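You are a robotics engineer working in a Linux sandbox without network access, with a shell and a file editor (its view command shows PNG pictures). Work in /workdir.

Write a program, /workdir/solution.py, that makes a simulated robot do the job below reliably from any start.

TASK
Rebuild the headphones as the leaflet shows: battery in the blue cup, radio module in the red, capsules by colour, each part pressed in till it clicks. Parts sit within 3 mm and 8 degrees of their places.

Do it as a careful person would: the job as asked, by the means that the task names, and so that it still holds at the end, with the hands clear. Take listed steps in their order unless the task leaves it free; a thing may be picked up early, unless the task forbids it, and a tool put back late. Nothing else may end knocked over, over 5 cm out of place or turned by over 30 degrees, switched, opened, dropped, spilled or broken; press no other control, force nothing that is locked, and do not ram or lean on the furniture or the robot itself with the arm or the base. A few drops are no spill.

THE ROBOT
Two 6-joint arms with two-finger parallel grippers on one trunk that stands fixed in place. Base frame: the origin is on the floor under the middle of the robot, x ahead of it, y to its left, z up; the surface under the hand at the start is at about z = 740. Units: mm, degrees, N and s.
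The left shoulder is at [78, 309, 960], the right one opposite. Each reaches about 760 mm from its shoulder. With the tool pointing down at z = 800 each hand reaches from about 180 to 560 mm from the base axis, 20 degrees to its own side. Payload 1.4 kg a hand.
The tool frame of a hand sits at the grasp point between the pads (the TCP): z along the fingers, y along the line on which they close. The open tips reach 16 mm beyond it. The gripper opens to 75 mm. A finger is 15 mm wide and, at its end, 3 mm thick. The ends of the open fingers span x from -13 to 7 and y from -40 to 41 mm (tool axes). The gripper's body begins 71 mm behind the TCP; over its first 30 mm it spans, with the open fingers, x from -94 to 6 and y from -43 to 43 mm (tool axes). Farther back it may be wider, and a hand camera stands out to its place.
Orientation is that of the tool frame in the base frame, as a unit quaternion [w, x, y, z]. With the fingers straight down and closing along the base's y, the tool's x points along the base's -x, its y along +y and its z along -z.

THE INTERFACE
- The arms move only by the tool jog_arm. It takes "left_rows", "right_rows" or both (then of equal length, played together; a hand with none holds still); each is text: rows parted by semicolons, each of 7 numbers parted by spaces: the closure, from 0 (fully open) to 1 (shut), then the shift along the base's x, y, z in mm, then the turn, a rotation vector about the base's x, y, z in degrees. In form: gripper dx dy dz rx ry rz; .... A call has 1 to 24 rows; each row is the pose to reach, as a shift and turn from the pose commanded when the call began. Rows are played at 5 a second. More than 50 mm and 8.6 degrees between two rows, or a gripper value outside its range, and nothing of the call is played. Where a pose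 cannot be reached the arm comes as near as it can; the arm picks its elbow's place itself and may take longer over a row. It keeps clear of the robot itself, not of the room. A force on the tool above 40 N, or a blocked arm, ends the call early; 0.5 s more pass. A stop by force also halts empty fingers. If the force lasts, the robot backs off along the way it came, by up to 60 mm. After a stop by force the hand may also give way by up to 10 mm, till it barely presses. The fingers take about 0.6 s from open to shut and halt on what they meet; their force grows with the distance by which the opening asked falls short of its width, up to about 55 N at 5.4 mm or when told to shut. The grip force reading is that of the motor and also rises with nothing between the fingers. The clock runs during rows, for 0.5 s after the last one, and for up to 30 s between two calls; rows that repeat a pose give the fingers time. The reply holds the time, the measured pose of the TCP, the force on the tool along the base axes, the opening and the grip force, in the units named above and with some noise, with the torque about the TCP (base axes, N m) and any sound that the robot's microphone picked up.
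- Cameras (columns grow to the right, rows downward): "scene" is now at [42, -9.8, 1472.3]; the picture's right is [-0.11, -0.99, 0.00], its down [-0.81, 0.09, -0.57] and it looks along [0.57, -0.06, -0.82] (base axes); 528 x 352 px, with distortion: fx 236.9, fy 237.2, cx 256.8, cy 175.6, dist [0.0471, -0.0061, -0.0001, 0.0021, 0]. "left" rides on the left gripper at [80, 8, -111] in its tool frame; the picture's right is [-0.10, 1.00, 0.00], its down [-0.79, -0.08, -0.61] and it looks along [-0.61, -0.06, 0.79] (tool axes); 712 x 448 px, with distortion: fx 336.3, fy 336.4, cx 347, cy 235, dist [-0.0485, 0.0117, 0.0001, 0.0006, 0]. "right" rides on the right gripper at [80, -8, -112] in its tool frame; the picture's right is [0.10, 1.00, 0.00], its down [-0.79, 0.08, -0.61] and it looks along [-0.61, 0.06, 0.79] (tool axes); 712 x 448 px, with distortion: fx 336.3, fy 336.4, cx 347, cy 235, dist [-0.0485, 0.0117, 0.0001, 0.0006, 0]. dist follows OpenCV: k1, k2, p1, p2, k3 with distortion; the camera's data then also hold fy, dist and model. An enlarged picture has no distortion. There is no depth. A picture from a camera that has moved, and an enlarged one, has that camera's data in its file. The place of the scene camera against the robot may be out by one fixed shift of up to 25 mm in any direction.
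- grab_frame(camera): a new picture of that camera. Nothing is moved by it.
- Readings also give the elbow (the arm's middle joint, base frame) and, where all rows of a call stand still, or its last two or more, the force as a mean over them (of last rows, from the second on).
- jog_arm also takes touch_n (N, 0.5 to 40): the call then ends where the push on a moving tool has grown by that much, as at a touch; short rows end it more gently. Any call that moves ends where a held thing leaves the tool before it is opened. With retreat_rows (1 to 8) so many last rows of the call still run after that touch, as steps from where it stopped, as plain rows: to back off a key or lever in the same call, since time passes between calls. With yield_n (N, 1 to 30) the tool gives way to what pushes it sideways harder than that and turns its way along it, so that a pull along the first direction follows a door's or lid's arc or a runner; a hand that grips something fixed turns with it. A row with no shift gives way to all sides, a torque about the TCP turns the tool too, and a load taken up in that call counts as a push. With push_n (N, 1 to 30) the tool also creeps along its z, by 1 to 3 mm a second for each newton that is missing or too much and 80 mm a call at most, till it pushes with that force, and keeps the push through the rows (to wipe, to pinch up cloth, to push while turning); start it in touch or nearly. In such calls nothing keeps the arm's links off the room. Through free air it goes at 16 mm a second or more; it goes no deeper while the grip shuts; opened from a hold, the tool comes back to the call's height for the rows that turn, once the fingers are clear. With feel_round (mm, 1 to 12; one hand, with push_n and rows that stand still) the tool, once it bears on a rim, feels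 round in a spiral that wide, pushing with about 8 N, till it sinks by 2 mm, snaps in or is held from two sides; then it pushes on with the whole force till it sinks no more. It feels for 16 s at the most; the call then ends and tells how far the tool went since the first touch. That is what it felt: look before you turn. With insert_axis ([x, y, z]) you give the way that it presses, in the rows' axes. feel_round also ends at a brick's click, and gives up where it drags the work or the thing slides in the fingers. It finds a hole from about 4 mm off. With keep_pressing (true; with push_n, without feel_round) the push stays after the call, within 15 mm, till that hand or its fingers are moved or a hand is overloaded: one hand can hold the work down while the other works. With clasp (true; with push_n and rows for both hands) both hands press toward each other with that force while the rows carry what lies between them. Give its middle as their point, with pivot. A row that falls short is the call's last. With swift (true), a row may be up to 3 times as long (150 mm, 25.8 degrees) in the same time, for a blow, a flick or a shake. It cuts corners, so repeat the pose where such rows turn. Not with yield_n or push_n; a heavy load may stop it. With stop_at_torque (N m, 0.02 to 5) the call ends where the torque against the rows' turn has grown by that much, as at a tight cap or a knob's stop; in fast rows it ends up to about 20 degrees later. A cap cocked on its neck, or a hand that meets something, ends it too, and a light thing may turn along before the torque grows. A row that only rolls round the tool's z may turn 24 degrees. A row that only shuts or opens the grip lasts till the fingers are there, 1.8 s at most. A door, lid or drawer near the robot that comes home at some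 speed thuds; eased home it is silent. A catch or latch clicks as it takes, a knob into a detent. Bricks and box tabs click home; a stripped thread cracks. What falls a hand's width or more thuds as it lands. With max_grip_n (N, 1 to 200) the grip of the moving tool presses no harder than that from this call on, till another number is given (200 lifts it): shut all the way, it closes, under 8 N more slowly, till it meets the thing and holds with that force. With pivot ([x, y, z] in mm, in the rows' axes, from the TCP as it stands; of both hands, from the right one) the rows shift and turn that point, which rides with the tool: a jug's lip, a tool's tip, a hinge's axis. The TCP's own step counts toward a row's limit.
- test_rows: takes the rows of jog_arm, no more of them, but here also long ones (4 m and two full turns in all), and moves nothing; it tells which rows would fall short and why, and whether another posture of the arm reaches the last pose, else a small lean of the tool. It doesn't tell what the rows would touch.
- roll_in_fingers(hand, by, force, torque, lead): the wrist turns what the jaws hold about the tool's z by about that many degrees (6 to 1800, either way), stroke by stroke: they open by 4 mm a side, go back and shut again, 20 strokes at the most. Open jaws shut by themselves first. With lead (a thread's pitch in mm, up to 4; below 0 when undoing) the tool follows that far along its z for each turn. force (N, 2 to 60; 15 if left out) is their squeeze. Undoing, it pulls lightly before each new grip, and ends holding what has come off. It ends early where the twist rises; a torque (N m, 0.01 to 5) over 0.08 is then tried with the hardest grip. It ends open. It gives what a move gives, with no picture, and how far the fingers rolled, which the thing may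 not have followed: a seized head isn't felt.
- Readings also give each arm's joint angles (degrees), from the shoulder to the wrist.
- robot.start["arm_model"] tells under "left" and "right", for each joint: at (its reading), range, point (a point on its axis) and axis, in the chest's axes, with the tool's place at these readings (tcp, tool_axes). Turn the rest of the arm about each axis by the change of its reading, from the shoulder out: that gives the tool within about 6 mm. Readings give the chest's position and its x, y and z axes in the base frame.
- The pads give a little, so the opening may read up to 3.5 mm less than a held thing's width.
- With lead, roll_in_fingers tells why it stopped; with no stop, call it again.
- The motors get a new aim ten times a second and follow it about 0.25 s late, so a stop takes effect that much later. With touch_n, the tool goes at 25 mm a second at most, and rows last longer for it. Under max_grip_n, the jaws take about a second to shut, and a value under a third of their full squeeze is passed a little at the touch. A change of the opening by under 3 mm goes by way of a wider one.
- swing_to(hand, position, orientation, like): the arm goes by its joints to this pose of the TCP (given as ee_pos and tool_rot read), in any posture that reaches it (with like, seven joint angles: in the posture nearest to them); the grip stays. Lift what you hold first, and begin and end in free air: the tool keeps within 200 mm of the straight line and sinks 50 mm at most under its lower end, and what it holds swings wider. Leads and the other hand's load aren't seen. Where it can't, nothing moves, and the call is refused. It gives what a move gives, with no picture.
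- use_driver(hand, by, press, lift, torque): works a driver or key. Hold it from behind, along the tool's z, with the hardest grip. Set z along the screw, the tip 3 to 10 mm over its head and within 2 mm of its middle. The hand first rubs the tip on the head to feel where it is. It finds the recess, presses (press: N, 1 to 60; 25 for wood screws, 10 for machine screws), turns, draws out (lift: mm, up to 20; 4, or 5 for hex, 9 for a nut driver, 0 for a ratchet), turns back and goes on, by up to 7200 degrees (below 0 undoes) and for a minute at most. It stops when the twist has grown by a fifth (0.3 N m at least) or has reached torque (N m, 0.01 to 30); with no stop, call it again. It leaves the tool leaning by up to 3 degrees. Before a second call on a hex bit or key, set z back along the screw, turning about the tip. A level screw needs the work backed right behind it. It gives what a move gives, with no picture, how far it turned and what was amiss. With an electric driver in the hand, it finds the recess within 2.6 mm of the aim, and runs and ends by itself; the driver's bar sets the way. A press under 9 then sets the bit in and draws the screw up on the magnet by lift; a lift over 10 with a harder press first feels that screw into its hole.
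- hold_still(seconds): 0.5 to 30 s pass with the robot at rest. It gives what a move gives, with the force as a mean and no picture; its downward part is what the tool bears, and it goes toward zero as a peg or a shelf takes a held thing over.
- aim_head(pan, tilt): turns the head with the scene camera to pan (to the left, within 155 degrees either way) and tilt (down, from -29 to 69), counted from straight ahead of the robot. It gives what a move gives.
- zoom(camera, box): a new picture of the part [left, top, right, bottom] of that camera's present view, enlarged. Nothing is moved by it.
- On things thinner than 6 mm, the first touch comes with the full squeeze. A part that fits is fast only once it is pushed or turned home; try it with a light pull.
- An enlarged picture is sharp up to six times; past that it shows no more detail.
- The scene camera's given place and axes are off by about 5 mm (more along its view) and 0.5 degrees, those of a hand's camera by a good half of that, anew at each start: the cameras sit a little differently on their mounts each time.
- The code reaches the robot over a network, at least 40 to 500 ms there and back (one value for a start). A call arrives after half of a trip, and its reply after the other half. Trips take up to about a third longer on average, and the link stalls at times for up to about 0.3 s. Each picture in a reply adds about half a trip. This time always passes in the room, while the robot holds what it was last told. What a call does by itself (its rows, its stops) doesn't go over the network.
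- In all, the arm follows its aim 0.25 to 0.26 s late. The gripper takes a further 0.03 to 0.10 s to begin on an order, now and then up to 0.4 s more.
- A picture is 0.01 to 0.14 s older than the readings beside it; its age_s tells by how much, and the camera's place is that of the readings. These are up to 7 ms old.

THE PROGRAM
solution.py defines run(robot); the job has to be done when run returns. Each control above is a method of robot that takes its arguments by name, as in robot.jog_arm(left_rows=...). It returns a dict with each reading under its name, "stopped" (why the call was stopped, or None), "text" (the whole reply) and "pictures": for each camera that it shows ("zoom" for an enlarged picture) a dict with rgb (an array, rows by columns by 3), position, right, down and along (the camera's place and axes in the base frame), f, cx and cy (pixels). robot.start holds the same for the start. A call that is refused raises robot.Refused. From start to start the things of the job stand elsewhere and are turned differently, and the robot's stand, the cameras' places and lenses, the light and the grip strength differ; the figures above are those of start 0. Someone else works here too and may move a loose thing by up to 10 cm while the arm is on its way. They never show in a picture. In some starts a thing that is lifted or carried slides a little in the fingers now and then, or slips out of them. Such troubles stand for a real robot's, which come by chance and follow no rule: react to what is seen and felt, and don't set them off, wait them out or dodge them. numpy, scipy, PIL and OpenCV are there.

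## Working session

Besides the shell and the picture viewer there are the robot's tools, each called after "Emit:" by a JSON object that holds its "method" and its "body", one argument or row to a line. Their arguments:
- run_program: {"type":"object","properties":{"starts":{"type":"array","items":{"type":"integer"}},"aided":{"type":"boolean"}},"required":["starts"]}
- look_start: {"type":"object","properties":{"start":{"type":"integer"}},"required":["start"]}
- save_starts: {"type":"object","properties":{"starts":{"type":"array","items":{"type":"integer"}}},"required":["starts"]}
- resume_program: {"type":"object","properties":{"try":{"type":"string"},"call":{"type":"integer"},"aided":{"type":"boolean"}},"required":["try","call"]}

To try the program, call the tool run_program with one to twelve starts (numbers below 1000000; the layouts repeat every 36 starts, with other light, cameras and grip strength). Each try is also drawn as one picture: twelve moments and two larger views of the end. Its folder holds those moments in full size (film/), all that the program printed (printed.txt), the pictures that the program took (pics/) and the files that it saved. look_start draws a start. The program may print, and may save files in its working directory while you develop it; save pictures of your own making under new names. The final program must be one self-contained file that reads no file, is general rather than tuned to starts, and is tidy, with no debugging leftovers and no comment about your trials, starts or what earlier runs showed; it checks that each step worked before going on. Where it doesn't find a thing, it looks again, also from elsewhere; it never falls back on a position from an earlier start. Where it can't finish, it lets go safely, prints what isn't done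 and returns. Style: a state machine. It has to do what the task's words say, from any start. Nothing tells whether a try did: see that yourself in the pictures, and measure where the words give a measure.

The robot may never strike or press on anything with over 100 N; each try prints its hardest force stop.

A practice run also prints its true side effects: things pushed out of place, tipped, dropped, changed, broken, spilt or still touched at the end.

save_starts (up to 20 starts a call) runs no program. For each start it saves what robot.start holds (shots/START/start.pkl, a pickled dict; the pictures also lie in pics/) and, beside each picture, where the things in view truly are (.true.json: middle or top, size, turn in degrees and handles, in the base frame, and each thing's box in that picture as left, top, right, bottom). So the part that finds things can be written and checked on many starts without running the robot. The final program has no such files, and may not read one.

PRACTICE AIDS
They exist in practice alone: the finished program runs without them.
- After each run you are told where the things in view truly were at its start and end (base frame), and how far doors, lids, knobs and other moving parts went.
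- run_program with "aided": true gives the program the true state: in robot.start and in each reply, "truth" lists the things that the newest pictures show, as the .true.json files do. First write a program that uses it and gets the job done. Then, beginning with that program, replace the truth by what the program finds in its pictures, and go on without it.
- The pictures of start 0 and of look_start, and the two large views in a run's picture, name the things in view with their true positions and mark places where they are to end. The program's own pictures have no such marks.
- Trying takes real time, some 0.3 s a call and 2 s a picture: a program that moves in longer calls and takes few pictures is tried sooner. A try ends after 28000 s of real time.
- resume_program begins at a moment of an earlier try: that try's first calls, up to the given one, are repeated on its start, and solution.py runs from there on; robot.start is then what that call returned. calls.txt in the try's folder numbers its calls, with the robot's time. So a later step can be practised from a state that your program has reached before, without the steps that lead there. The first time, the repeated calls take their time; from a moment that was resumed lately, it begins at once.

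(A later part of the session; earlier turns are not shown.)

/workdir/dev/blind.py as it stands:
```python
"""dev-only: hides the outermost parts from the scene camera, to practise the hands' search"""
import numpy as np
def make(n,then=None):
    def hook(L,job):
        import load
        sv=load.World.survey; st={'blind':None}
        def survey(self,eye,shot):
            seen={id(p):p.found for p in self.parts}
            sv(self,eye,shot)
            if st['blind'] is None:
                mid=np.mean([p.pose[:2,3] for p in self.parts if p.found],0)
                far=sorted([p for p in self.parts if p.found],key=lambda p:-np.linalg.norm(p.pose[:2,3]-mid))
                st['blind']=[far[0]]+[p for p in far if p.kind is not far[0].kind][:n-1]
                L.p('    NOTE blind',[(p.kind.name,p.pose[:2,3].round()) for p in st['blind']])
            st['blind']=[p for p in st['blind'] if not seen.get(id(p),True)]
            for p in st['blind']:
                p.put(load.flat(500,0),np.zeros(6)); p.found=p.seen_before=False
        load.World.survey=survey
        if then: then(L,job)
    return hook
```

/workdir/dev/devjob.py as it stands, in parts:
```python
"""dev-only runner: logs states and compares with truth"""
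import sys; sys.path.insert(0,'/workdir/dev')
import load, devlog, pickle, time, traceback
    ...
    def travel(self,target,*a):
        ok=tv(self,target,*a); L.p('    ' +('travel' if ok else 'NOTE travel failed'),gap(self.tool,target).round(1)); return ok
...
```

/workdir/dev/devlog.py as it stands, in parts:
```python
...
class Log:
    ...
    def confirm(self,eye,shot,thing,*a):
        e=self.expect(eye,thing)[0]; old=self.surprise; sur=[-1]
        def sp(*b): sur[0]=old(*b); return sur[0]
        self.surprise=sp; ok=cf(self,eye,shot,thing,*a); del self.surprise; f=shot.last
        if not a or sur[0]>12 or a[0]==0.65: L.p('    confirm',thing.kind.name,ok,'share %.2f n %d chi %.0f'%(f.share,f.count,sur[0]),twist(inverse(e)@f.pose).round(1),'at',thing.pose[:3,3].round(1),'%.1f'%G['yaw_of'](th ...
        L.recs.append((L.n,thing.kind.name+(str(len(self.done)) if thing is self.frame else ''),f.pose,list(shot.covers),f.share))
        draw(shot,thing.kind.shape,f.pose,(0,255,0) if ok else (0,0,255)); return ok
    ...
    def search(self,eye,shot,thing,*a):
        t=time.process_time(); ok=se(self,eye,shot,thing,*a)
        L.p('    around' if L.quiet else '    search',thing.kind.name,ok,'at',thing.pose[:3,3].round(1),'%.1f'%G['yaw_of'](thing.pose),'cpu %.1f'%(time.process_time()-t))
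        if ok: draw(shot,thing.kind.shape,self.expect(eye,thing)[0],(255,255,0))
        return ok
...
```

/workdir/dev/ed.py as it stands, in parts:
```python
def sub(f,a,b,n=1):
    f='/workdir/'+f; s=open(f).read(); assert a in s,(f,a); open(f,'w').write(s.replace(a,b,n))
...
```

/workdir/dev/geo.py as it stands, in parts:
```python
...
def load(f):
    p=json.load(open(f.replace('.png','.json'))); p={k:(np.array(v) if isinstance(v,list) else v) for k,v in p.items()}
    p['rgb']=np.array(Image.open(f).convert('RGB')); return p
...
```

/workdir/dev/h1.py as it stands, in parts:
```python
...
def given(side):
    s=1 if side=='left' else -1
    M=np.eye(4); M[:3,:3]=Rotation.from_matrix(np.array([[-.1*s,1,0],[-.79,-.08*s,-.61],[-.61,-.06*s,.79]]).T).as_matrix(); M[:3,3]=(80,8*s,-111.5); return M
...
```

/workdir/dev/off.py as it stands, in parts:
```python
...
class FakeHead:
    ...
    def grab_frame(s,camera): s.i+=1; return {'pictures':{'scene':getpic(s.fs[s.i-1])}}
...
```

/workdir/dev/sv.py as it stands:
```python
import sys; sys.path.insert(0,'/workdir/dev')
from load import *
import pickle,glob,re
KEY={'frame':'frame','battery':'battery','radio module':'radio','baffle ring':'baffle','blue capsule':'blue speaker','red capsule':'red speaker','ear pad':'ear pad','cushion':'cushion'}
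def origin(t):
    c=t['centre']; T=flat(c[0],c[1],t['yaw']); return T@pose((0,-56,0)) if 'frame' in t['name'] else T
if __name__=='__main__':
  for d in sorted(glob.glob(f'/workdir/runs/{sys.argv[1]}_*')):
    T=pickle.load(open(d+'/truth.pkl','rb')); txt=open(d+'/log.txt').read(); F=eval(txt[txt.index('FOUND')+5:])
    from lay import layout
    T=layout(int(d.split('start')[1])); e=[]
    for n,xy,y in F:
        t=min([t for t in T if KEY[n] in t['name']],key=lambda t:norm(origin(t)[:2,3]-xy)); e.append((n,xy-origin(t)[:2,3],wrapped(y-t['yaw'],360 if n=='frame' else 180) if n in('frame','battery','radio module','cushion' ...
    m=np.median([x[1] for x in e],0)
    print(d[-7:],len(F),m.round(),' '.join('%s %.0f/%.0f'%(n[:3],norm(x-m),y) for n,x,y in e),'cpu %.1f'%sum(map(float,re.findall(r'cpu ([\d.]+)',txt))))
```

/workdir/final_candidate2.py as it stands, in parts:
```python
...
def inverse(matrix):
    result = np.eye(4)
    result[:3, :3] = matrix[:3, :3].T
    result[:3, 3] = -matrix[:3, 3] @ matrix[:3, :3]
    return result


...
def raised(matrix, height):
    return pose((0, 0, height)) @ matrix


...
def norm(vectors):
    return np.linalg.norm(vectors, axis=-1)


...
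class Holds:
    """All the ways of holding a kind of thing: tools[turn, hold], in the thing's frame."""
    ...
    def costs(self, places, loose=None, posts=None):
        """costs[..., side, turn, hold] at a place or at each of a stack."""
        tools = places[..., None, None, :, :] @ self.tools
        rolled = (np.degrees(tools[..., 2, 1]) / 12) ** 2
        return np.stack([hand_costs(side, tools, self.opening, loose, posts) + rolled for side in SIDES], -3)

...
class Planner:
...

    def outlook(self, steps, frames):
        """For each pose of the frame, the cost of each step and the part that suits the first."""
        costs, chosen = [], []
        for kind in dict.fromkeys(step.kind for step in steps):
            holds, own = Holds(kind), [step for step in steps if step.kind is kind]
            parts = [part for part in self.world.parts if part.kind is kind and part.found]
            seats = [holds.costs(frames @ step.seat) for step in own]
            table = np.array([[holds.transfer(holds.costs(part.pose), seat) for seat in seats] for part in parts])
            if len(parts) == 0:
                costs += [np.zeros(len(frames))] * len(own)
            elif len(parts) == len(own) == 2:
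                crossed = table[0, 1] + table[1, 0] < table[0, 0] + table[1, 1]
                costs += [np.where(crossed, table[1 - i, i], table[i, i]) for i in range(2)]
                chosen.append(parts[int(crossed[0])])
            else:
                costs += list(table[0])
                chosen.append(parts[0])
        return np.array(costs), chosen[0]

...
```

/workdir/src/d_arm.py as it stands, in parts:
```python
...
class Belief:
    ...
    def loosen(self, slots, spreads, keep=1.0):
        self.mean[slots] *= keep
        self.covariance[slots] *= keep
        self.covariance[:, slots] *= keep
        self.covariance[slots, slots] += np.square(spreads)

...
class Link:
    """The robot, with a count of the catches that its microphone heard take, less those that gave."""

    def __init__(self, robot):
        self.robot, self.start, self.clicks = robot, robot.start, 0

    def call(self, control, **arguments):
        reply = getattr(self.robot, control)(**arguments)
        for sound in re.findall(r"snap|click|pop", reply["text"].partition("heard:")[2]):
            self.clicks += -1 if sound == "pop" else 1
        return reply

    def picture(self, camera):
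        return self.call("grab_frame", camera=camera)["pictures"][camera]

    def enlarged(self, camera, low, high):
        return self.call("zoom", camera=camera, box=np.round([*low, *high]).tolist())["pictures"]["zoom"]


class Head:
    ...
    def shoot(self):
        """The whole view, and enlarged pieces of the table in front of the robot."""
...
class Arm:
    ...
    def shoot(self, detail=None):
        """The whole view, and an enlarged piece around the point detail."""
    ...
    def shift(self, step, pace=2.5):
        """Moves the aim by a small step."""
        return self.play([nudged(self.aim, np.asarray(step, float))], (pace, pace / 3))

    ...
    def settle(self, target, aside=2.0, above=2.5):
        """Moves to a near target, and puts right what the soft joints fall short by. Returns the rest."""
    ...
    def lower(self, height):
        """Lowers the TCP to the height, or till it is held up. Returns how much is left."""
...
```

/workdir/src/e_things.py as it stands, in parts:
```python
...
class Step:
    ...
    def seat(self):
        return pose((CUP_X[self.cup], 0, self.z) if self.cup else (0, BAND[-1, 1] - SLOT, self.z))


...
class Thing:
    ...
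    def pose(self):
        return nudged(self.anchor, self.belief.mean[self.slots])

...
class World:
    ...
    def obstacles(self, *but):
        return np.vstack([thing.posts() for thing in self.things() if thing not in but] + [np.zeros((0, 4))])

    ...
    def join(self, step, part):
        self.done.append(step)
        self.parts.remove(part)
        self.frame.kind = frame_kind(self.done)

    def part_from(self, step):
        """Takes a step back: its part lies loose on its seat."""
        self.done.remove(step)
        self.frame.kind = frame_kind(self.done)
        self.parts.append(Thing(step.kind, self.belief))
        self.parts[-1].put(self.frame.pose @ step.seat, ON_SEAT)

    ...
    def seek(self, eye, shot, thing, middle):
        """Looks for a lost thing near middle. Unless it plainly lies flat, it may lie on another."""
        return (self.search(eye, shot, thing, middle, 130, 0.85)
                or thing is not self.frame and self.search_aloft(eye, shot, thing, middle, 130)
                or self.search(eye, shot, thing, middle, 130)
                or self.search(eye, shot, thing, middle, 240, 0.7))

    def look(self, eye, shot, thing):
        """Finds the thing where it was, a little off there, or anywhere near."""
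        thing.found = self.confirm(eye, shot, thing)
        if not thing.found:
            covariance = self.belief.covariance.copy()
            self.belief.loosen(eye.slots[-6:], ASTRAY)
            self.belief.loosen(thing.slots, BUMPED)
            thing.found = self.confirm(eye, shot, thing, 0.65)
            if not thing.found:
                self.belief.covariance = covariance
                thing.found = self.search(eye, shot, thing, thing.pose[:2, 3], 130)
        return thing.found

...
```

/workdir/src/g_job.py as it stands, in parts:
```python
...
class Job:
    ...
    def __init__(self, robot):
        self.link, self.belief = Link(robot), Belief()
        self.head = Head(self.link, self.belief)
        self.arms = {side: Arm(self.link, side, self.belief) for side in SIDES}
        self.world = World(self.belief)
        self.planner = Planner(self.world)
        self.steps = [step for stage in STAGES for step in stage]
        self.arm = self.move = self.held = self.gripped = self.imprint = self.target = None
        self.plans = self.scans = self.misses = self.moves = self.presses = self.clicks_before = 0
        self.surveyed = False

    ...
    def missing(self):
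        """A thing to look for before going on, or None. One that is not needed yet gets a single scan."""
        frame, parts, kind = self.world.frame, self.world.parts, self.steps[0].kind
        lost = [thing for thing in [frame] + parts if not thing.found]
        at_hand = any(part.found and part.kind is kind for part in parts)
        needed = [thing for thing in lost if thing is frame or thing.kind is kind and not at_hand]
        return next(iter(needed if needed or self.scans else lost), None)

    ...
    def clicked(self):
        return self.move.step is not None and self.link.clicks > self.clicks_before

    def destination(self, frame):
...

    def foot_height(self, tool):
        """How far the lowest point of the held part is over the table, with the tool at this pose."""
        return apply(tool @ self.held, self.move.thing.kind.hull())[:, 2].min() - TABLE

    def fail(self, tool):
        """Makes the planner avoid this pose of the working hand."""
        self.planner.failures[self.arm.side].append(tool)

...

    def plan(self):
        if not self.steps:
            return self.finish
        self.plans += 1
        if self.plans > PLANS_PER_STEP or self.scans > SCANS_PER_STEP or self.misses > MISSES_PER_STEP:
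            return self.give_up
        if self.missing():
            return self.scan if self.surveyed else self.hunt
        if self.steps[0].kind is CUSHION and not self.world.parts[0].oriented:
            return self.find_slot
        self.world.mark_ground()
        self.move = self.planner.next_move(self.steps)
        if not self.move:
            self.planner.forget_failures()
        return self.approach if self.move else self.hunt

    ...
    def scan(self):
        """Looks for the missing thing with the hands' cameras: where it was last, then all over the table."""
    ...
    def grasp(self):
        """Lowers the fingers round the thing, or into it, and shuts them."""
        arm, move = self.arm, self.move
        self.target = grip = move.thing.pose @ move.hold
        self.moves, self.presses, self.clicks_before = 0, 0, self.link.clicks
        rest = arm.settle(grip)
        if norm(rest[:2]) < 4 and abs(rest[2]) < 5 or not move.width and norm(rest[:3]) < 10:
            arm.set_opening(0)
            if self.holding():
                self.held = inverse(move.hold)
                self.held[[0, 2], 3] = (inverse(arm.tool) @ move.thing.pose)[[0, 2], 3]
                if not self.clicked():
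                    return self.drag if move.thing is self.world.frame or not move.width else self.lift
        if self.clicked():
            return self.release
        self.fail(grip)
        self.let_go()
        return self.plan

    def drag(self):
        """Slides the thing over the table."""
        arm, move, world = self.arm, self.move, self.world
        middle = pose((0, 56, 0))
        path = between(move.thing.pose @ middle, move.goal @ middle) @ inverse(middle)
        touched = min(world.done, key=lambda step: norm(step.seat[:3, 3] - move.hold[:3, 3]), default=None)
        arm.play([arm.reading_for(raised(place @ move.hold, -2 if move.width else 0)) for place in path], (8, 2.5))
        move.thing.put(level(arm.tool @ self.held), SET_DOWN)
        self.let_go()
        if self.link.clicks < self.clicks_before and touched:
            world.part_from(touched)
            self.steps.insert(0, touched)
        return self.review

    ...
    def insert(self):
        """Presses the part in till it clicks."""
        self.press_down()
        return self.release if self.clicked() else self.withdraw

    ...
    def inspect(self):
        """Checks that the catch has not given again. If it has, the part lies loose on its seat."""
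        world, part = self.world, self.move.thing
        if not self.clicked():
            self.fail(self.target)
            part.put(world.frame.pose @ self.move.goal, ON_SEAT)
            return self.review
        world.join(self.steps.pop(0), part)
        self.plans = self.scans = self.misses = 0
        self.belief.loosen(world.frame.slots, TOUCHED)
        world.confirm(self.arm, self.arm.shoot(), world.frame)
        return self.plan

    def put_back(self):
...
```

View /workdir/runs/040_start61/ov/0174.jpg

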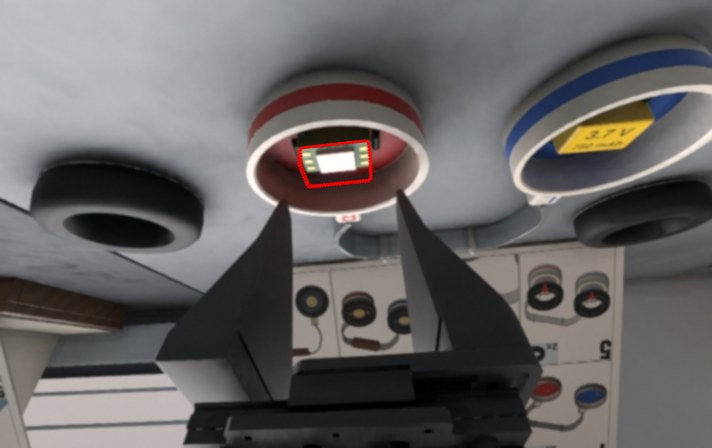

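```bash
cd /workdir/runs/040_start5003; n=$(grep -n "#128 " log.txt | head -1 | cut -d: -f1); sed -n "$((n-14)),+110p" log.txt | cut -c1-190; ls ov | sed -n 18,32p | tr '\n' ' '
```

```text
  #120 grab_frame left
    confirm baffle ring True share 0.99 n 173 chi 1 [ 0.   0.6 -0.2  0.  -0.   0. ] at [619.  113.5 740. ] 1.4
    around ear pad False at [584.6 282.6 740. ] -0.0 cpu 0.1
    around cushion False at [434.3 137.6 740. ] 161.3 cpu 0.8
STATE grasp real 240
  #121 t196 l n6 [0.39 0.5 0.3 -23.3 -0.0 -0.1 0.2]  [614.2, 136.6, 762.9] F [3.7, -1.1, -0.3] o 45.8  
  #122 t197 l n1 [0.39 0.9 0.2 2.2 -0.0 -0.2 -0.2]  [616.3, 138.8, 764.3] F [7.6, -3.1, -2.1] o 45.8  
  #123 t199 l n3 [1.00 0.0 0.0 0.0 0.0 0.0 0.0]  [616.5, 137.5, 763.7] F [1.0, -0.8, 1.2] o 25.0  
STATE lift real 245
  #124 t200 l n3 [1.00 -0.6 -0.0 15.7 0.3 0.4 0.3]  [610.0, 138.6, 767.8] F [-3.4, 1.1, -1.3] o 25.0  
  #126 grab_frame left
    held True share 0.98 n 147 change [ 0.3  0.8 -0.5  0.4 -0.5  0.1] vs nominal [-0.3  0.8 -3.   0.4 -0.5  0.1]
STATE carry real 251
  #127 t202 l n2 [1.00 -6.4 1.2 26.8 0.5 1.7 0.0]  [606.0, 140.0, 797.9] F [11.6, -3.6, -2.2] o 25.0  
  #128 t205 l n10 [1.00 -68.6 -88.0 0.6 -0.8 -1.6 -28.8]  [539.6, 52.0, 802.5] F [0.4, -0.4, -0.4] o 0.1 stopped in row 10 (left hand): the held thing left the tool; the commanded pose is no
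    travel [ 1.8 -1.5  8.6 -0.7 -0.5 -0.9]
STATE recover real 255
  #129 t206 l n3 [0.45 0.0 0.0 0.0 0.0 0.0 0.0]  [539.5, 51.8, 802.5] F [-0.2, 0.1, 0.0] o 41.8  
  #130 t208 l n5 [0.45 -0.1 0.2 45.0 0.0 -0.0 0.0]  [537.8, 53.4, 841.2] F [1.9, -0.9, -3.9] o 41.8  
STATE plan real 257
STATE scan real 257
  #131 t209 l n1 [0.00 -1.7 1.2 10.4 0.4 0.5 0.1]  [536.3, 53.4, 853.0] F [-0.5, 0.2, -1.8] o 74.7  
  #132 t211 l n8 [0.00 -68.2 8.9 -10.5 6.5 13.9 -3.7]  [470.4, 62.9, 848.5] F [1.3, -0.1, 0.6] o 74.7  
    travel [-0.9 -0.8 -1.1 -0.1 -0.1 -0.2]
  #134 grab_frame left
    search baffle ring False at [528.4  30.1 740. ] -26.5 cpu 0.0
    NOTE aloft baffle ring True 0.99 177 [532.4  20.  763.8 -10.5  -4.3  -3.3] cpu 0.7
STATE plan real 264
STATE approach real 264 left baffle ring 27.5 pitch 19 blue 
  #135 t215 l n1 [0.39 0.0 0.0 9.1 -0.0 -0.1 0.0]  [468.2, 64.1, 851.4] F [0.0, 1.0, -1.5] o 45.9  
  #136 t218 l n16 [0.39 35.3 -45.1 -23.0 -12.3 -11.6 -49.3]  [505.5, 15.8, 838.7] F [-0.2, -1.0, 0.4] o 45.9  
    travel [ 1.7  4.3 -4.   0.2  0.3  0.1]
  #138 grab_frame left
    confirm baffle ring True share 0.97 n 173 chi 1 [-0.9  0.2  0.2  0.1  0.1 -0. ] at [531.9  20.3 763.9] 0.9
    around cushion False at [434.5 137.7 740. ] 161.2 cpu 0.6
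  #139 t222 l n4 [0.39 0.9 4.3 -26.0 0.2 0.4 0.1]  [505.4, 19.9, 809.5] F [2.8, -1.2, 0.0] o 45.9  
  #141 grab_frame left
    confirm baffle ring True share 0.96 n 164 chi 1 [-0.4  0.   0.   0.   0.  -0. ] at [532.1  20.6 763.8] 0.7
    around cushion False at [434.5 137.7 740. ] 161.2 cpu 0.5
STATE grasp real 277
  #142 t226 l n5 [0.39 0.6 -0.6 -19.4 0.2 -0.2 0.2]  [507.4, 18.9, 792.4] F [7.8, -3.5, 0.0] o 45.9  
  #143 t226 l n1 [0.39 -1.3 0.1 -1.9 0.0 0.1 0.1]  [506.5, 19.2, 789.8] F [1.0, 0.0, 1.6] o 45.9  
  #144 t228 l n3 [1.00 0.0 0.0 0.0 0.0 0.0 0.0]  [512.7, 18.9, 794.8] F [1.7, 0.5, 1.7] o 0.0  
  #145 t229 l n3 [0.45 0.0 0.0 0.0 0.0 0.0 0.0]  [507.9, 17.4, 793.5] F [0.0, -0.1, 2.9] o 41.7  
  #146 t231 l n5 [0.45 2.2 -1.9 47.1 -0.6 -0.2 -0.3]  [504.4, 19.3, 827.6] F [-4.4, 1.5, -1.2] o 41.8  
STATE plan real 286
STATE approach real 286 left baffle ring 27.5 pitch 19 blue 
  #147 t232 l n2 [0.39 -3.5 1.6 20.2 0.4 1.0 -0.1]  [502.6, 19.6, 848.9] F [-2.4, 0.0, -1.5] o 45.8  
  #148 t235 l n13 [0.39 44.5 25.4 -26.0 -2.2 7.3 38.8]  [548.0, 42.5, 832.8] F [-0.6, 1.3, 1.9] o 45.8  
    travel [ 2.   4.3 -0.1  0.6  0.   1.1]
  #150 grab_frame left
    confirm baffle ring False share 0.10 n 18 chi -1 [ 2.  -1.4  1.6  0.1 -0.1 -0. ] at [532.2  20.6 764. ] 0.7
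    confirm baffle ring False share 0.98 n 175 chi 70 [ 12.7   2.8   0.1   9.2 -10.5   0. ] at [532.2  20.6 764. ] 0.7
    search baffle ring False at [532.2  20.6 764. ] 0.7 cpu 0.0
STATE plan real 292
STATE approach real 293 right baffle ring 27.5 pitch 26 blue 
  #151 t238 l n6 [0.39 0.9 1.5 80.5 0.1 -0.0 0.2]  [547.5, 47.3, 901.1] F [-8.2, 3.0, -2.6] o 45.8  
  #152 t244 l n24 [0.39 -246.9 464.5 25.8 7.4 28.6 74.7]  [304.9, 509.7, 931.4] F [-4.2, -2.3, -1.2] o 45.8  
  #153 t246 l n6 [0.39 -46.9 10.9 2.9 -1.4 2.7 8.3]  [256.3, 521.0, 935.9] F [1.5, 0.9, 0.1] o 45.8  
    travel [-1.2 -1.7  6.   0.1 -0.3 -0.1]
  #154 t250 r n20 [0.39 231.5 281.7 -122.5 -9.9 -25.5 44.0]  [480.1, -245.5, 816.0] F [0.2, -0.4, 1.6] o 46.0  
    travel [-2.1  3.3 -3.2 -0.3  0.3  0.1]
  #156 grab_frame right
    confirm baffle ring True share 1.00 n 180 chi 3 [-0.3 -1.6 -0.  -0.3  0.1  0. ] at [ 482.  -215.3  740. ] -1.0
    around ear pad False at [ 629.  -230.8  740. ] -9.5 cpu 0.1
    around red capsule False at [ 361.9 -204.1  740. ] 11.1 cpu 0.2
  #157 t253 r n4 [0.39 -2.7 2.2 -25.2 -0.5 0.4 -0.5]  [476.4, -243.1, 790.0] F [-1.3, -1.0, 1.4] o 46.0  
  #159 grab_frame right
    confirm baffle ring True share 0.99 n 171 chi 1 [-0.2 -0.5  0.1 -0.1  0.  -0. ] at [ 482.  -215.3  740. ] -0.9
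    around ear pad False at [ 629.  -230.8  740. ] -9.5 cpu 0.1
    around red capsule False at [ 361.9 -204.1  740. ] 11.1 cpu 0.2
STATE grasp real 310
  #160 t256 r n6 [0.39 0.8 -0.3 -22.2 0.1 -0.4 0.2]  [479.1, -242.8, 768.6] F [-0.1, -1.0, 0.8] o 46.0  
  #161 t258 r n3 [1.00 0.0 0.0 0.0 0.0 0.0 0.0]  [477.4, -243.0, 766.8] F [0.3, 0.0, 0.1] o 25.5  
STATE lift real 314
  #162 t259 r n4 [1.00 -0.8 0.6 18.2 -0.2 0.0 -0.3]  [472.2, -243.4, 778.6] F [2.1, -1.2, -1.7] o 25.5  
  #164 grab_frame right
    held True share 0.79 n 118 change [ 0.1 -0.2 -0.4 -0.1  0.1 -0.4] vs nominal [-0.1 -0.2 -1.6 -0.1  0.1 -0.4]
STATE carry real 318
  #165 t262 r n2 [1.00 -5.2 -0.7 26.7 -0.1 0.9 -0.0]  [468.2, -245.1, 806.5] F [0.2, -0.2, -2.7] o 25.5  
  #166 t265 r n15 [1.00 60.0 248.3 2.1 0.9 -0.7 14.0]  [530.5, 4.0, 815.3] F [-1.5, -2.1, -0.3] o 25.5  
    travel [ 1.5  1.   0.   0.4 -0.2 -0.1]
STATE align real 323
  #168 grab_frame right
    confirm frame True share 0.71 n 218 chi 27 [5.1 3.6 0.4 0.3 0.  0.1] at [534.4 -35.8 740. ] -87.2
  #169 t267 r n1 [1.00 5.1 -3.9 0.0 0.4 -0.5 -0.0]  [533.8, 1.9, 812.8] F [-3.4, -0.3, 0.3] o 25.5  
STATE align real 328
  #171 grab_frame right
    confirm frame True share 0.70 n 212 chi 5 [ 1.5  1.2  0.1  0.2  0.1 -0. ] at [534.7 -36.1 740. ] -87.2
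  #172 t269 r n1 [1.00 3.4 -4.0 0.0 0.1 -0.2 0.0]  [537.5, -3.2, 813.0] F [-4.8, -2.3, -0.5] o 25.5  
STATE align real 333
  #174 grab_frame right
    confirm frame True share 0.71 n 210 chi 1 [0.4 0.3 0.1 0.1 0.1 0. ] at [534.7 -36.2 740. ] -87.2
  #175 t272 r n4 [1.00 -0.5 1.2 -13.4 0.2 -0.2 0.4]  [541.1, -0.8, 809.8] F [-0.7, -0.5, 3.9] o 25.5  
  #176 t273 r n2 [1.00 -3.0 -0.4 -6.9 -0.3 0.8 -0.1]  [540.2, 0.6, 809.5] F [2.2, 0.6, 4.8] o 25.5  
STATE withdraw real 340
  #177 t274 r n2 [1.00 4.8 3.7 14.5 0.6 -1.5 -0.3]  [540.9, 2.0, 811.4] F [9.4, 6.0, 0.9] o 25.5  
  #178 t275 r n4 [1.00 0.6 1.3 13.9 0.1 -0.2 -0.2]  [540.5, 1.8, 818.9] F [-3.0, -2.6, -0.8] o 25.5  
STATE align real 345
  #180 grab_frame right
    confirm frame True share 0.70 n 201 chi 2 [ 0.2  0.3  0.3 -0.1  0.  -0.2] at [534.8 -36.2 740. ] -87.2
  #181 t278 r n5 [1.00 -4.8 -1.4 -18.9 -0.4 0.9 -0.0]  [540.3, 3.4, 809.3] F [-8.8, -7.1, 1.3] o 25.5  
  #182 t279 r n2 [1.00 -3.4 -1.4 -6.4 -0.6 1.1 0.2]  [541.0, 3.5, 809.1] F [0.7, -0.5, 3.5] o 25.5  
  #183 t280 r n2 [1.00 -3.8 -1.7 -6.3 -0.6 1.2 0.2]  [540.8, 3.6, 808.7] F [-1.4, -1.8, 3.2] o 25.6  
STATE withdraw real 355
  #184 t281 r n3 [1.00 11.9 6.2 16.9 1.8 -3.2 -0.7]  [542.4, 4.2, 810.0] F [-6.9, -5.2, 0.3] o 25.6  
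  #185 t283 r n4 [1.00 1.5 0.5 13.3 -0.0 -0.3 -0.2]  [540.9, 3.3, 814.9] F [-1.4, -1.3, -1.5] o 25.6  
STATE put_back real 359
STATE carry real 359
  #186 t286 r n15 [1.00 -64.3 -247.5 -10.6 -1.0 1.9 -13.1]  [476.4, -242.5, 806.8] F [1.8, 0.5, -0.8] o 25.6  
    travel [ 1.9 -2.7  4.5  0.2 -0.6  0.4]
0095.jpg 0106.jpg 0113.jpg 0117.jpg 0120.jpg 0126.jpg 0134.jpg 0138.jpg 0141.jpg 0150.jpg 0156.jpg 0159.jpg 0164.jpg 0168.jpg 0171.jpg 
```

```bash
cd /workdir; cat src/c_vision.py
```

```text
# ---------------------------------------------------------------------------- pictures

COLOURS = {
    "red": lambda r, g, b: np.minimum(r - g, r + b - 2 * g),
    "blue": lambda r, g, b: b - g,
    "yellow": lambda r, g, b: np.minimum(r, g) - b - np.maximum(r - g, 0) / 2,
    "green": lambda r, g, b: g - np.maximum(r, b),
    "brown": lambda r, g, b: r - b,
}
CONTRAST = 0.2
BLEEDING = 0.6
GLARE = 238
SMALL_STEPS = [pose(step[:3], step[3:]) for step in 0.01 * np.eye(6)]
SIDE_STEPS = [pose(point) for radius in (3, 6) for point in circle(radius, 0, None, 8)[0]]


class View:
    """One picture, as maps that tell how much of each colour its pixels have."""

    def __init__(self, picture, balance):
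        self.rgb = cv2.GaussianBlur(picture["rgb"].astype(np.float32) * np.float32(balance), (0, 0), 0.7)
        self.size = np.array(self.rgb.shape[1::-1])
        self.focal = np.array([picture["f"], picture.get("fy", picture["f"])])
        self.centre = np.array([picture["cx"], picture["cy"]])
        self.dist = np.array(picture.get("dist", np.zeros(5)), float)
        self.maps = {"glare": np.float32(picture["rgb"].mean(-1) > GLARE)}

    def project(self, points):
        xy = points[..., :2] / np.maximum(points[..., 2:], 1.0)
        k1, k2, p1, p2, k3 = self.dist
        square = np.minimum((xy ** 2).sum(-1, keepdims=True), 3.0)
        skew = 2 * (xy @ (p2, p1))[..., None]
        radial = 1 + square * (k1 + square * (k2 + square * k3))
        return (xy * (radial + skew) + square * (p2, p1)) * self.focal + self.centre

    def contains(self, pixels, margin=4):
        return ((pixels >= margin) & (pixels <= self.size - 1 - margin)).all(-1)

    def map(self, colour):
        """'light', 'dark', one of COLOURS, or 'not' and one of these."""
        if colour not in self.maps:
            r, g, b = cv2.split(self.rgb)
            total = r + g + b + 30
            if colour == "dark" or colour.startswith("not "):
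                self.maps[colour] = -self.map("light" if colour == "dark" else colour[4:])
            elif colour == "light":
                self.maps[colour] = np.sqrt(total) / 10
            else:
                self.maps[colour] = np.clip(3 * COLOURS[colour](r, g, b) / total, 0, 0.9)
        return self.maps[colour]

    def sample(self, colours, pixels):
        """For each row of pixels, the values in the map of that row's colour."""
        values = np.zeros(pixels.shape[:-1], np.float32)
        for colour in set(colours):
            rows = colours == colour
            values[rows] = cv2.remap(self.map(colour), pixels[rows].astype(np.float32), None,
                                     cv2.INTER_LINEAR, borderMode=cv2.BORDER_REPLICATE)
        return values

    def grain(self):
        """The direction of the edge at each pixel, doubled so that it does not matter which side is lighter."""
        root = np.sqrt(self.rgb + 10)
        doubled = ((cv2.Sobel(root, -1, 1, 0) + 1j * cv2.Sobel(root, -1, 0, 1)) ** 2).sum(-1)
        doubled /= abs(doubled) + 6
        return np.dstack([doubled.real, doubled.imag]).astype(np.float32)


@dataclass
class Fit:
    """A thing's pose in the camera, what the picture says of it, and how many of its edges were found.

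    Edges that are lost in glare count little against the share.
    """
    pose: np.ndarray
    information: np.ndarray
    pull: np.ndarray
    share: float
    count: int

    @property
    def score(self):
        return self.share * self.count / (self.count + 15)

    def good(self, share, count=25):
        return self.share >= share and self.count >= count


class Shot:
    """The pictures that one camera took from one place, from the widest to the most enlarged."""

    def __init__(self, views, covers=()):
        self.views = views
        self.covers = list(covers)

    def covered(self, points):
        """Which points (in the camera's frame) lie behind one of the convex covers."""
        result = np.zeros(len(points), bool)
        xy = points[:, :2] / np.maximum(points[:, 2:], 1.0)
        for corners in self.covers:
            result |= depth_in(hull_of(corners[:, :2] / np.maximum(corners[:, 2:], 1.0)), xy) > -0.012
        return result

    def edges(self, shape, placed):
        """Yields, for each view, the edge points that it shows best.

        With them come their pixels, outward normals, colours, and pixels per mm.
        """
        points, tangents, outward, colours = shape.seen_from(inverse(placed)[:3, 3])
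        seen = apply(placed, points)
        left = (seen[:, 2] > 30) & ~self.covered(seen)
        for view in reversed(self.views):
            pixels = view.project(seen)
            own = left & view.contains(pixels)
            left &= ~own
            if own.any():
                along, out = (view.project(apply(placed, points[own] + 0.1 * step[own])) - pixels[own]
                              for step in (tangents, outward))
                normals = unit(along[:, ::-1] * (1, -1))
                normals *= np.sign((normals * out).sum(1))[:, None]
                yield view, points[own], pixels[own], normals, colours[own], view.focal[0] / seen[own, 2]

    def slide(self, shape, placed, reach):
        """The best score of the shape, moved by up to reach in its own plane, and its pose there."""
        steps = np.arange(-reach, reach + 0.1, 1.5)
        shifts = np.stack(np.meshgrid(steps, steps, [0.0]), -1).reshape(-1, 3)
        score, count = np.zeros(len(shifts)), 0
        for view, points, pixels, normals, colours, scale in self.edges(shape, placed):
            per_mm = np.stack([view.project(apply(placed, points + axis)) - pixels for axis in np.eye(3)], 1)
            moved = pixels[:, None] + shifts @ per_mm
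            side = (normals * np.maximum(1.6 * scale, 1.2)[:, None])[:, None]
            contrast = view.sample(colours, moved - side) - view.sample(colours, moved + side)
            score += np.tanh(contrast / CONTRAST).sum(0)
            count += len(points)
        best = np.argmax(score - 0.002 * count * norm(shifts))
        return score[best] / (count + 20), placed @ pose(shifts[best])

    def measure(self, shape, placed, reach):
        """Looks for each edge within reach: its offset, the offset's gradient, noise, strength and glare.

        The gradient is by the pose, and by the pixels that a colour bleeds over its edge.
        """
        found = []
        for view, points, pixels, normals, colours, scale in self.edges(shape, placed):
            span = max(reach * np.median(scale), 2.0)
            steps = np.arange(-span - 1.5, span + 1.6, 0.5)
            across = (pixels[:, None] + steps[:, None] * normals[:, None]).astype(np.float32)
            drop, change = (profile[:, :-6] - profile[:, 6:] for profile in (
                view.sample(colours, across), cv2.remap(view.rgb, across, None, cv2.INTER_LINEAR)))
            steps, rows = steps[3:-3], np.arange(len(points))
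            peak = np.argmax(np.tanh(drop / (2 * CONTRAST)) * np.exp(-0.5 * (steps / span) ** 2), 1)
            strength = drop[rows, peak] / CONTRAST
            drop = dot(change, unit(change[rows, peak])[:, None])
            for _ in range(4):
                peak = np.clip(peak, 1, len(steps) - 2)
                peak += np.argmax([drop[rows, peak + k] for k in (-1, 0, 1)], 0) - 1
            inside = (peak > 0) & (peak < len(steps) - 1)
            peak = np.clip(peak, 1, len(steps) - 2)
            before, top, after = (drop[rows, peak + k] for k in (-1, 0, 1))
            curvature = np.minimum(before - 2 * top + after, -1e-6)
            offset = steps[peak] + np.clip(0.25 * (before - after) / curvature, -0.5, 0.5)
            bleeding = [-1 if colour.startswith(("dark", "not ")) else 1 for colour in colours]
            gradient = np.column_stack([dot(view.project(apply(placed @ small, points)) - pixels, normals) / 0.01
                                        for small in SMALL_STEPS] + [bleeding])
            noise = np.hypot(0.1, 0.25 / scale)
            glare = cv2.remap(view.maps["glare"], across, None, cv2.INTER_LINEAR).mean(1) > 0.8
            found.append((offset / scale, gradient / scale[:, None], noise, strength * inside, glare))
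        return [np.concatenate(column) for column in zip(*found)]

    def fit(self, shape, start, prior, spread):
        """Draws the shape onto its edges. spread is the covariance of the prior pose, in its own axes."""
        placed, belief = start, np.linalg.inv(block_diag(spread, BLEEDING ** 2))
        for reach in (2.5, 2.0, 1.5, 1.0, 0.7, 0.6):
            measured = self.measure(shape, placed, reach)
            if not measured:
                return Fit(prior, np.zeros((6, 6)), np.zeros(6), 0.0, 0)
            offset, gradient, noise, strength, glare = measured
            trust = np.clip(2 * strength - 0.3, 0, 1) / (4 * noise ** 2)
            off_prior, step = np.append(twist(inverse(prior) @ placed), 0), np.zeros(7)
            for _ in range(4):
                rest = offset - gradient @ step
                weight = trust / (1 + (rest / np.hypot(noise, 0.3 * reach)) ** 2) ** 2
                information = gradient.T @ (gradient * weight[:, None])
                step = np.linalg.solve(information + belief, gradient.T @ (weight * offset) - belief @ off_prior)
            placed = placed @ pose(step[:3], step[3:6])
        rest = offset - gradient @ step
        good = (abs(rest) < 0.2 + 2 * noise) & (strength > 0.25)
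        blurred = np.outer(information[:6, 6], information[6, :6]) / (information + belief)[6, 6]
        pull = gradient[:, :6].T @ (weight * rest)
        share = good.sum() / (len(good) - 0.75 * (glare & ~good).sum())
        return Fit(placed, information[:6, :6] - blurred, pull, share, int(good.sum()))

    def best_fit(self, shape, starts, reach, prior, spread):
        """The best fit from the likeliest of the starts. Without a prior, each start is its own."""
        slid = sorted((self.slide(shape, start, reach) for start in starts), key=lambda found: -found[0])
        fits = []
        for _, start in slid[:3]:
            fit = self.fit(shape, start, start if prior is None else prior, spread)
            if 0.25 < fit.share < 0.8:
                again = self.slide(shape, fit.pose, 3)[1]
                fits.append(self.fit(shape, again, again if prior is None else prior, spread))
            fits.append(fit)
        return max(fits, key=lambda fit: fit.score)

    def ranked_fits(self, shape, groups, reach, spread):
        """Fits from groups of starts, one group for each place, best first.

        A glint on an edge can draw a fit aside, so middling fits are tried again from close by.
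        """
        def demerit(fit):
            return -fit.score - self.slide(shape, fit.pose, 0)[0] / 2

        fits = sorted((self.best_fit(shape, starts, reach, None, spread) for starts in groups), key=demerit)
        starts = [fit.pose @ step for fit in fits[:4] if 0.35 < fit.share < 0.8 for step in SIDE_STEPS]
        return sorted(fits + [self.fit(shape, start, start, spread) for start in starts], key=demerit)

    def shows(self, placed):
        """Whether the origin of a pose in the camera is in plain view."""
        point, view = placed[None, :3, 3], self.views[0]
        return point[0, 2] > 30 and view.contains(view.project(point), 20)[0] and not self.covered(point)[0]

    def spots(self, camera, mark, middle, reach):
        """Places on the table within reach of middle where a ring-shaped mark shows, best first."""
        colour, height, inner, outer, beyond = mark
        steps = np.arange(-reach - 60, reach + 60.1, 2.0)
        grid = np.stack(np.meshgrid(middle[0] + steps, middle[1] + steps, [TABLE + height]), -1)[:, :, 0]
        seen = apply(inverse(camera), grid)
        plan, shown = np.zeros(grid.shape[:2], np.float32), np.zeros(grid.shape[:2], bool)
        for view in self.views:
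            pixels = view.project(seen).astype(np.float32)
            own = view.contains(pixels, 1) & (seen[..., 2] > 30)
            plan[own] = cv2.remap(view.map(colour), pixels, None, cv2.INTER_LINEAR)[own]
            shown |= own
        if not shown.any():
            return []
        plan[~shown] = np.median(plan[shown])
        radius = 2.0 * np.hypot(*np.mgrid[-31:32, -31:32])
        zones = [(radius >= inner) & (radius <= outer), (radius > beyond) & (radius < beyond + 9)]
        if inner > 0:
            zones.append((radius < inner - 2) & (radius > inner - 11))
        means = [cv2.filter2D(plan, -1, zone.astype(np.float32) / zone.sum()) for zone in zones]
        around = cv2.filter2D(plan ** 2, -1, zones[1].astype(np.float32) / zones[1].sum()) - means[1] ** 2
        score = means[0] - np.max(means[1:], 0) - 0.5 * np.sqrt(abs(around))
        peaks = (score >= cv2.dilate(score, np.ones((9, 9)))) & (score > 0) & shown
        peaks &= norm(grid[..., :2] - middle[:2]) <= reach
        return grid[peaks][np.argsort(-score[peaks])][:, :2]


class Imprint:
    """The edges that a held part shows to the hand's camera. They stay in place unless it slides."""

    def __init__(self, shot, shape, placed):
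        view = shot.views[0]
        mask = np.zeros(view.rgb.shape[:2], np.uint8)
        edges = apply(placed, shape.seen_from(inverse(placed)[:3, 3])[0])
        for corners, value, rim in [(edges, 1, 4)] + [(cover, 0, 8) for cover in shot.covers]:
            hull = np.int32(hull_of(view.project(corners)).round())
            cv2.polylines(cv2.fillConvexPoly(mask, hull, value), [hull], True, value, rim)
        self.grain = view.grain() * mask[..., None]

    def is_in(self, shot, reach=25):
        padded = cv2.copyMakeBorder(shot.views[0].grain(), *[reach] * 4, cv2.BORDER_CONSTANT)
        match = cv2.matchTemplate(padded, self.grain, cv2.TM_CCORR) / ((self.grain ** 2).sum() + 1)
        return match[reach - 1:reach + 2, reach - 1:reach + 2].max() > max(0.4, match.max() - 0.02)


def camera_pose(picture):
    """Where the readings put the camera of this picture."""
    matrix = np.eye(4)
    axes = np.column_stack([picture[name] for name in ("right", "down", "along")])
    matrix[:3, :3] = Rotation.from_matrix(axes).as_matrix()
    matrix[:3, 3] = picture["position"]
    return matrix


def white_balance(rgb):
    """Gains that make the table, the commonest grey of a picture, a middle grey."""
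    pixels = rgb[::4, ::4].reshape(-1, 3).astype(float)
    level = pixels.mean(1)
    grey = (level > 55) & (level < 215) & (np.ptp(pixels, axis=1) < 0.35 * level)
    return 125 / np.median(pixels[grey] if grey.sum() > 100 else pixels + 1, axis=0)
```

```bash
cd /workdir; cat dev/ed.py; cp -r src src_bak10; cat > /tmp/e.py <<'F'
import sys; sys.path.insert(0,'/workdir/dev')
import os; os.chdir('/workdir/dev')
from ed import *
sub(D,'''    """The robot, with a count of the catches that its microphone heard take, less those that gave."""

    def __init__(self, robot):
        self.robot, self.start, self.clicks = robot, robot.start, 0
''','''    """The robot, and what its microphone has heard.

    clicks: how many catches took, less those that gave
    caught: whether the last catch to be heard took
    """

    def __init__(self, robot):
        self.robot, self.start, self.clicks, self.caught = robot, robot.start, 0, False
''')
sub(D,'''            self.clicks += -1 if sound == "pop" else 1
''','''            self.caught = sound != "pop"
            self.clicks += 1 if self.caught else -1
''')
sub(E,'''                thing.found = self.search(eye, shot, thing, thing.pose[:2, 3], 130)
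        return thing.found''','''                thing.found = (self.seek(eye, shot, thing, thing.pose[:2, 3]) if thing.aloft
                               else self.search(eye, shot, thing, thing.pose[:2, 3], 130))
        return thing.found''')
sub(F,'''    def outlook(self, steps, frames):''','''    def touch(self, step):
        """The best hand for pressing on the seated part of a step, and its tool's pose in the frame's frame."""
        holds = Holds(step.kind)
        total = holds.costs(self.world.frame.pose @ step.seat, np.zeros((0, 4)), self.world.obstacles()) + holds.own
        side, turn, hold = np.unravel_index(total.argmin(), total.shape)
        return list(SIDES)[side], step.seat @ holds.tools[turn, hold]

    def outlook(self, steps, frames):''')
sub(G,'self.moves = self.presses = self.clicks_before = 0','self.moves = self.presses = 0')
sub(G,'''        """A thing to look for before going on, or None. One that is not needed yet gets a single scan."""''',
'''        """A thing to look for before going on, or None. One that is neither needed nor in the way gets one scan."""''')
sub(G,'if thing is frame or thing.kind is kind and not at_hand]','if thing is frame or thing.aloft or thing.kind is kind and not at_hand]')
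sub(G,'''        return self.move.step is not None and self.link.clicks > self.clicks_before
''','''        return self.move.step is not None and self.link.caught

    def all_hold(self):
        """Whether as many catches hold as parts have been put in."""
        return self.link.clicks >= len(self.world.done)
''')
sub(G,'''    def foot_height(self, tool):''','''    def press_on(self, step):
        """Presses with the shut fingers on the part of a step that is done."""
        side, touch = self.planner.touch(step)
        self.use(side)
        arm, frame = self.arm, self.world.frame
        arm.closure = 1.0
        if arm.travel(raised(frame.pose @ touch, HOVER)) and self.world.look(arm, arm.shoot(), frame):
            arm.settle(raised(frame.pose @ touch, HOVER))
            arm.lower((frame.pose @ touch)[2, 3])
            if not self.all_hold() and arm.blocked:
                arm.shift((0, 0, min(arm.lag - 26, 0), 0, 0, 0))
            arm.go(raised(arm.tool, HOVER), 10)
            self.belief.loosen(frame.slots, TOUCHED)

    def foot_height(self, tool):''')
sub(G,'''    def plan(self):
        if not self.steps:''','''    def plan(self):
        if not self.all_hold():
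            return self.reseat
        if not self.steps:''')
sub(G,'self.moves, self.presses, self.clicks_before = 0, 0, self.link.clicks','self.moves, self.presses, self.link.caught = 0, 0, False')
sub(G,'''        arm, move, world = self.arm, self.move, self.world
        middle = pose((0, 56, 0))''','''        arm, move = self.arm, self.move
        middle = pose((0, 56, 0))''')
sub(G,'''        touched = min(world.done, key=lambda step: norm(step.seat[:3, 3] - move.hold[:3, 3]), default=None)
''','')
sub(G,'''        if self.link.clicks < self.clicks_before and touched:
            world.part_from(touched)
            self.steps.insert(0, touched)
''','')
sub(G,'''        """Checks that the catch has not given again. If it has, the part lies loose on its seat."""
        world, part = self.world, self.move.thing
        if not self.clicked():
            self.fail(self.target)
            part.put(world.frame.pose @ self.move.goal, ON_SEAT)
            return self.review
        world.join(self.steps.pop(0), part)
        self.plans = self.scans = self.misses = 0
        self.belief.loosen(world.frame.slots, TOUCHED)
        world.confirm(self.arm, self.arm.shoot(), world.frame)
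        return self.plan
''','''        """Counts the part as in, checks that no catch has given, and looks where the frame stands now."""
        world = self.world
        world.join(self.steps.pop(0), self.move.thing)
        if self.all_hold():
            self.plans = self.scans = self.misses = 0
        else:
            self.fail(self.target)
        self.belief.loosen(world.frame.slots, TOUCHED)
        world.confirm(self.arm, self.arm.shoot(), world.frame)
        return self.plan

    def reseat(self):
        """A catch has given. Presses on the two parts nearest to the hand, else does the nearer one's step anew."""
        world = self.world
        hand = (inverse(world.frame.pose) @ self.arm.tool)[:3, 3]
        nearest = sorted(world.done, key=lambda step: norm(step.seat[:3, 3] - hand))[:2]
        print("A catch has given, and is pressed home again.")
        for step in nearest:
            self.press_on(step)
            if self.all_hold():
                return self.plan
        world.part_from(nearest[0])
        self.steps.insert(0, nearest[0])
        return self.plan
''')
F
python3 /tmp/e.py; awk 'length>120' src/*.py; grep -n "clicks" dev/devjob.py dev/devlog.py dev/drop.py dev/blind.py; cat dev/drop.py; cat dev/load.py | head -20; sed -n 1,60p dev/devlog.py | cut -c1-170
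```

```text
def sub(f,a,b,n=1):
    f='/workdir/'+f; s=open(f).read(); assert a in s,(f,a); open(f,'w').write(s.replace(a,b,n))
def span(f,a,b,new):
    f='/workdir/'+f; s=open(f).read(); i=s.index(a); j=s.index(b,i+1) if b else len(s); open(f,'w').write(s[:i]+new+s[j:])
A,B,C,D,E,F,G=['src/'+n+'.py' for n in 'a_head b_shapes c_vision d_arm e_things f_plan g_job'.split()]
"""dev-only: lets held parts go on their way, to practise the recovery"""
import numpy as np, random, zlib
def make(kinds,prob=1.0,most=6,late=0.5,seed=0):
    def hook(L,job):
        import load
        rnd=random.Random(zlib.crc32(repr(L.start['left_ee_pos']).encode())+seed); call=job.link.call; st={'armed':False,'seen':set(),'n':0}
        carry=job.carry
        def carry2():
            m=job.move; key=id(m.step)
            st['armed']=m.step is not None and key not in st['seen'] and any(k in m.thing.kind.name for k in kinds) and st['n']<most
            if st['armed']: st['seen'].add(key); st['armed']=rnd.random()<prob
            r=carry(); st['armed']=False; return r
        carry2.__name__='carry'; job.carry=carry2
        def call2(control,**k):
            if control=='jog_arm' and st['armed']:
                (name,text),=k.items(); rows=[r.split() for r in text.split(';')]; P=np.array(rows,float)[:,1:3]
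                if len(rows)>6 and np.linalg.norm(P[-1])>40:
                    st['armed']=False; st['n']+=1; want=rnd.uniform(*late); i=int(np.argmin(abs(np.linalg.norm(P-P[-1],axis=1)-want)+1e-3*np.arange(len(P))))
                    op='%.3f'%(1-(job.move.width+8)/75); i=min(i,19); rows+= [rows[-1]]*2
                    new=rows[:i]+[[op]+r[1:] for r in rows[i:i+2]]+[['1']+rows[i+1][1:]]*3
                    L.p('    NOTE DROP',job.move.thing.kind.name,'%.0f before the seat'%want)
                    r=call(control,**{name:';'.join(' '.join(x) for x in new)}); r['stopped']='dropped'; st['report']=job.move.thing.kind.name; return r
            r=call(control,**k)
            if control=='grab_frame' and st.get('report'):
                from sv import KEY
                ts=[t for t in L.truth if KEY[st['report']] in t['name']]; p=job.move.thing.pose[:3,3]
                if ts:
                    t=min(ts,key=lambda t:np.linalg.norm(t['centre']-p)); L.p('    NOTE lies',t['centre'],'tilt',t.get('tilt')); st['report']=None
            return r
        job.link.call=call2
    return hook
import glob as _g
exec(compile(''.join(open(_f).read() for _f in sorted(_g.glob('/workdir/src/[a-z]_*.py'))),'/workdir/dev/_all.py','exec'))
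np.set_printoptions(precision=2,suppress=True,linewidth=200)
"""dev-only: logs calls, overlays and truth; never part of the final program"""
import pickle,time,os,json
import numpy as np, cv2
class Log:
    def __init__(s,robot,G):
        s._r=robot; s.start=robot.start; s.Refused=robot.Refused; s.n=0; s.f=open('log.txt','w'); s.truth=robot.start.get('truth',[]); s.G=G; s.clock=0; s.recs=[]; s.t0=t
        os.makedirs('ov',exist_ok=True)
    def p(s,*a): print(*a,file=s.f,flush=True)
    def __getattr__(s,name):
        fn=getattr(s._r,name)
        def call(**k):
            s.n+=1; r=fn(**k)
            if r.get('pictures'): s.truth=r.get('truth',s.truth)
            if name=='jog_arm':
                h='left' if 'left_rows' in k else 'right'; rows=k[h+'_rows'].split(';'); s.clock=r['clock']
                extra=[l for l in r['text'].split('\n') if not l.startswith(('left','right','clock','chest','head','truth','stops so','stopped in'))]+['SHORT '+l[l.index(
                s.p('  #%d t%.0f %s n%d [%s]'%(s.n,r['clock'],h[0],len(rows),' '.join('%.2f'%float(x) if i==0 else '%.1f'%float(x) for i,x in enumerate(rows[-1].split()))
            elif name not in('zoom','hold_still'): s.p('  #%d'%s.n,name,*k.values())
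            return r
        return call
def install(G,robot):
    L=Log(robot,G); Shot=G['Shot']; World=G['World']; twist=G['twist']; inverse=G['inverse']
    def draw(shot,shape,T,col):
        if len(shot.views)>2: return
        if not hasattr(shot,'im'): shot.im=np.clip(shot.views[0].rgb,0,255).astype(np.uint8)[...,::-1].copy(); shot.n=L.n
        for view,P,px,n,c,s in Shot(shot.views[:1],shot.covers).edges(shape,T):
            for u in px: cv2.circle(shot.im,tuple(np.round(u*8).astype(int)),6,col,-1,cv2.LINE_AA,3)
        cv2.imwrite('ov/%04d.jpg'%shot.n,shot.im,[1,88])
    L.draw=draw
    bf=Shot.best_fit
    def best_fit(self,shape,*a):
        f=bf(self,shape,*a); self.last=f; return f
    Shot.best_fit=best_fit
    cf=World.confirm
    def confirm(self,eye,shot,thing,*a):
        e=self.expect(eye,thing)[0]; old=self.surprise; sur=[-1]
        def sp(*b): sur[0]=old(*b); return sur[0]
        self.surprise=sp; ok=cf(self,eye,shot,thing,*a); del self.surprise; f=shot.last
        if not a or sur[0]>12 or a[0]==0.65: L.p('    confirm',thing.kind.name,ok,'share %.2f n %d chi %.0f'%(f.share,f.count,sur[0]),twist(inverse(e)@f.pose).round(1),'a
        L.recs.append((L.n,thing.kind.name+(str(len(self.done)) if thing is self.frame else ''),f.pose,list(shot.covers),f.share))
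        draw(shot,thing.kind.shape,f.pose,(0,255,0) if ok else (0,0,255)); return ok
    World.confirm=confirm
    se=World.search
    def search(self,eye,shot,thing,*a):
        t=time.process_time(); ok=se(self,eye,shot,thing,*a)
        L.p('    around' if L.quiet else '    search',thing.kind.name,ok,'at',thing.pose[:3,3].round(1),'%.1f'%G['yaw_of'](thing.pose),'cpu %.1f'%(time.process_time()-t))
        if ok: draw(shot,thing.kind.shape,self.expect(eye,thing)[0],(255,255,0))
        return ok
    World.search=search
    sa=World.search_aloft
    def search_aloft(self,eye,shot,thing,*a):
        t=time.process_time(); shot.last=None; ok=sa(self,eye,shot,thing,*a); f=shot.last
        L.p('    NOTE aloft' if ok else '    aloft',thing.kind.name,ok,f and '%.2f %d'%(f.share,f.count),f and twist(eye.camera()[0]@f.pose).round(1),'cpu %.1f'%(time.pro
        if f: draw(shot,thing.kind.shape,f.pose,(255,255,0) if ok else (0,128,255))
        return ok
    World.search_aloft=search_aloft
    return L
```

```bash
cd /workdir; python3 - <<'F'
import sys,os; sys.path.insert(0,'/workdir/dev')
from ed import *
sub(D,'''            self.clicks += 1 if self.caught else -1
''','''            self.clicks = self.clicks + 1 if self.caught else max(self.clicks - 1, 0)
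''')
F
cat > dev/res.py <<'F'
"""dev-only: takes up a job in the middle"""
import devjob, load, numpy as np
class R:
    def __init__(s,robot):
        s._r=robot; s.Refused=robot.Refused; st=dict(robot.hold_still(seconds=0.5)); st['pictures']={}
        for c in('left','right'): st['pictures'][c]=robot.grab_frame(camera=c)['pictures'][c]
        s.start=st
    def __getattr__(s,n): return getattr(s._r,n)
def main(robot,ndone,nclicks,until=9,side='right'):
    def hook(L,job):
        w=job.world
        for _ in range(ndone):
            st=job.steps.pop(0); w.join(st,next(p for p in w.parts if p.kind is st.kind))
        job.link.clicks=nclicks; cal=job.calibrate
        def calibrate():
            n=cal()
            if nclicks<ndone:
                s,t=job.planner.touch(w.done[-1]); job.use(s); job.arm.travel(load.raised(w.frame.pose@t,45))
            return n
        job.calibrate=calibrate
    devjob.main(R(robot),lambda job,state: state.__name__=='plan' and job.all_hold() and len(job.world.done)>=until,hook)
F
cat > solution.py <<'F'
import sys; sys.path.insert(0,'/workdir/dev')
import res
def run(robot): res.main(robot,8,7,8)
F
```

```text
(no output)
```

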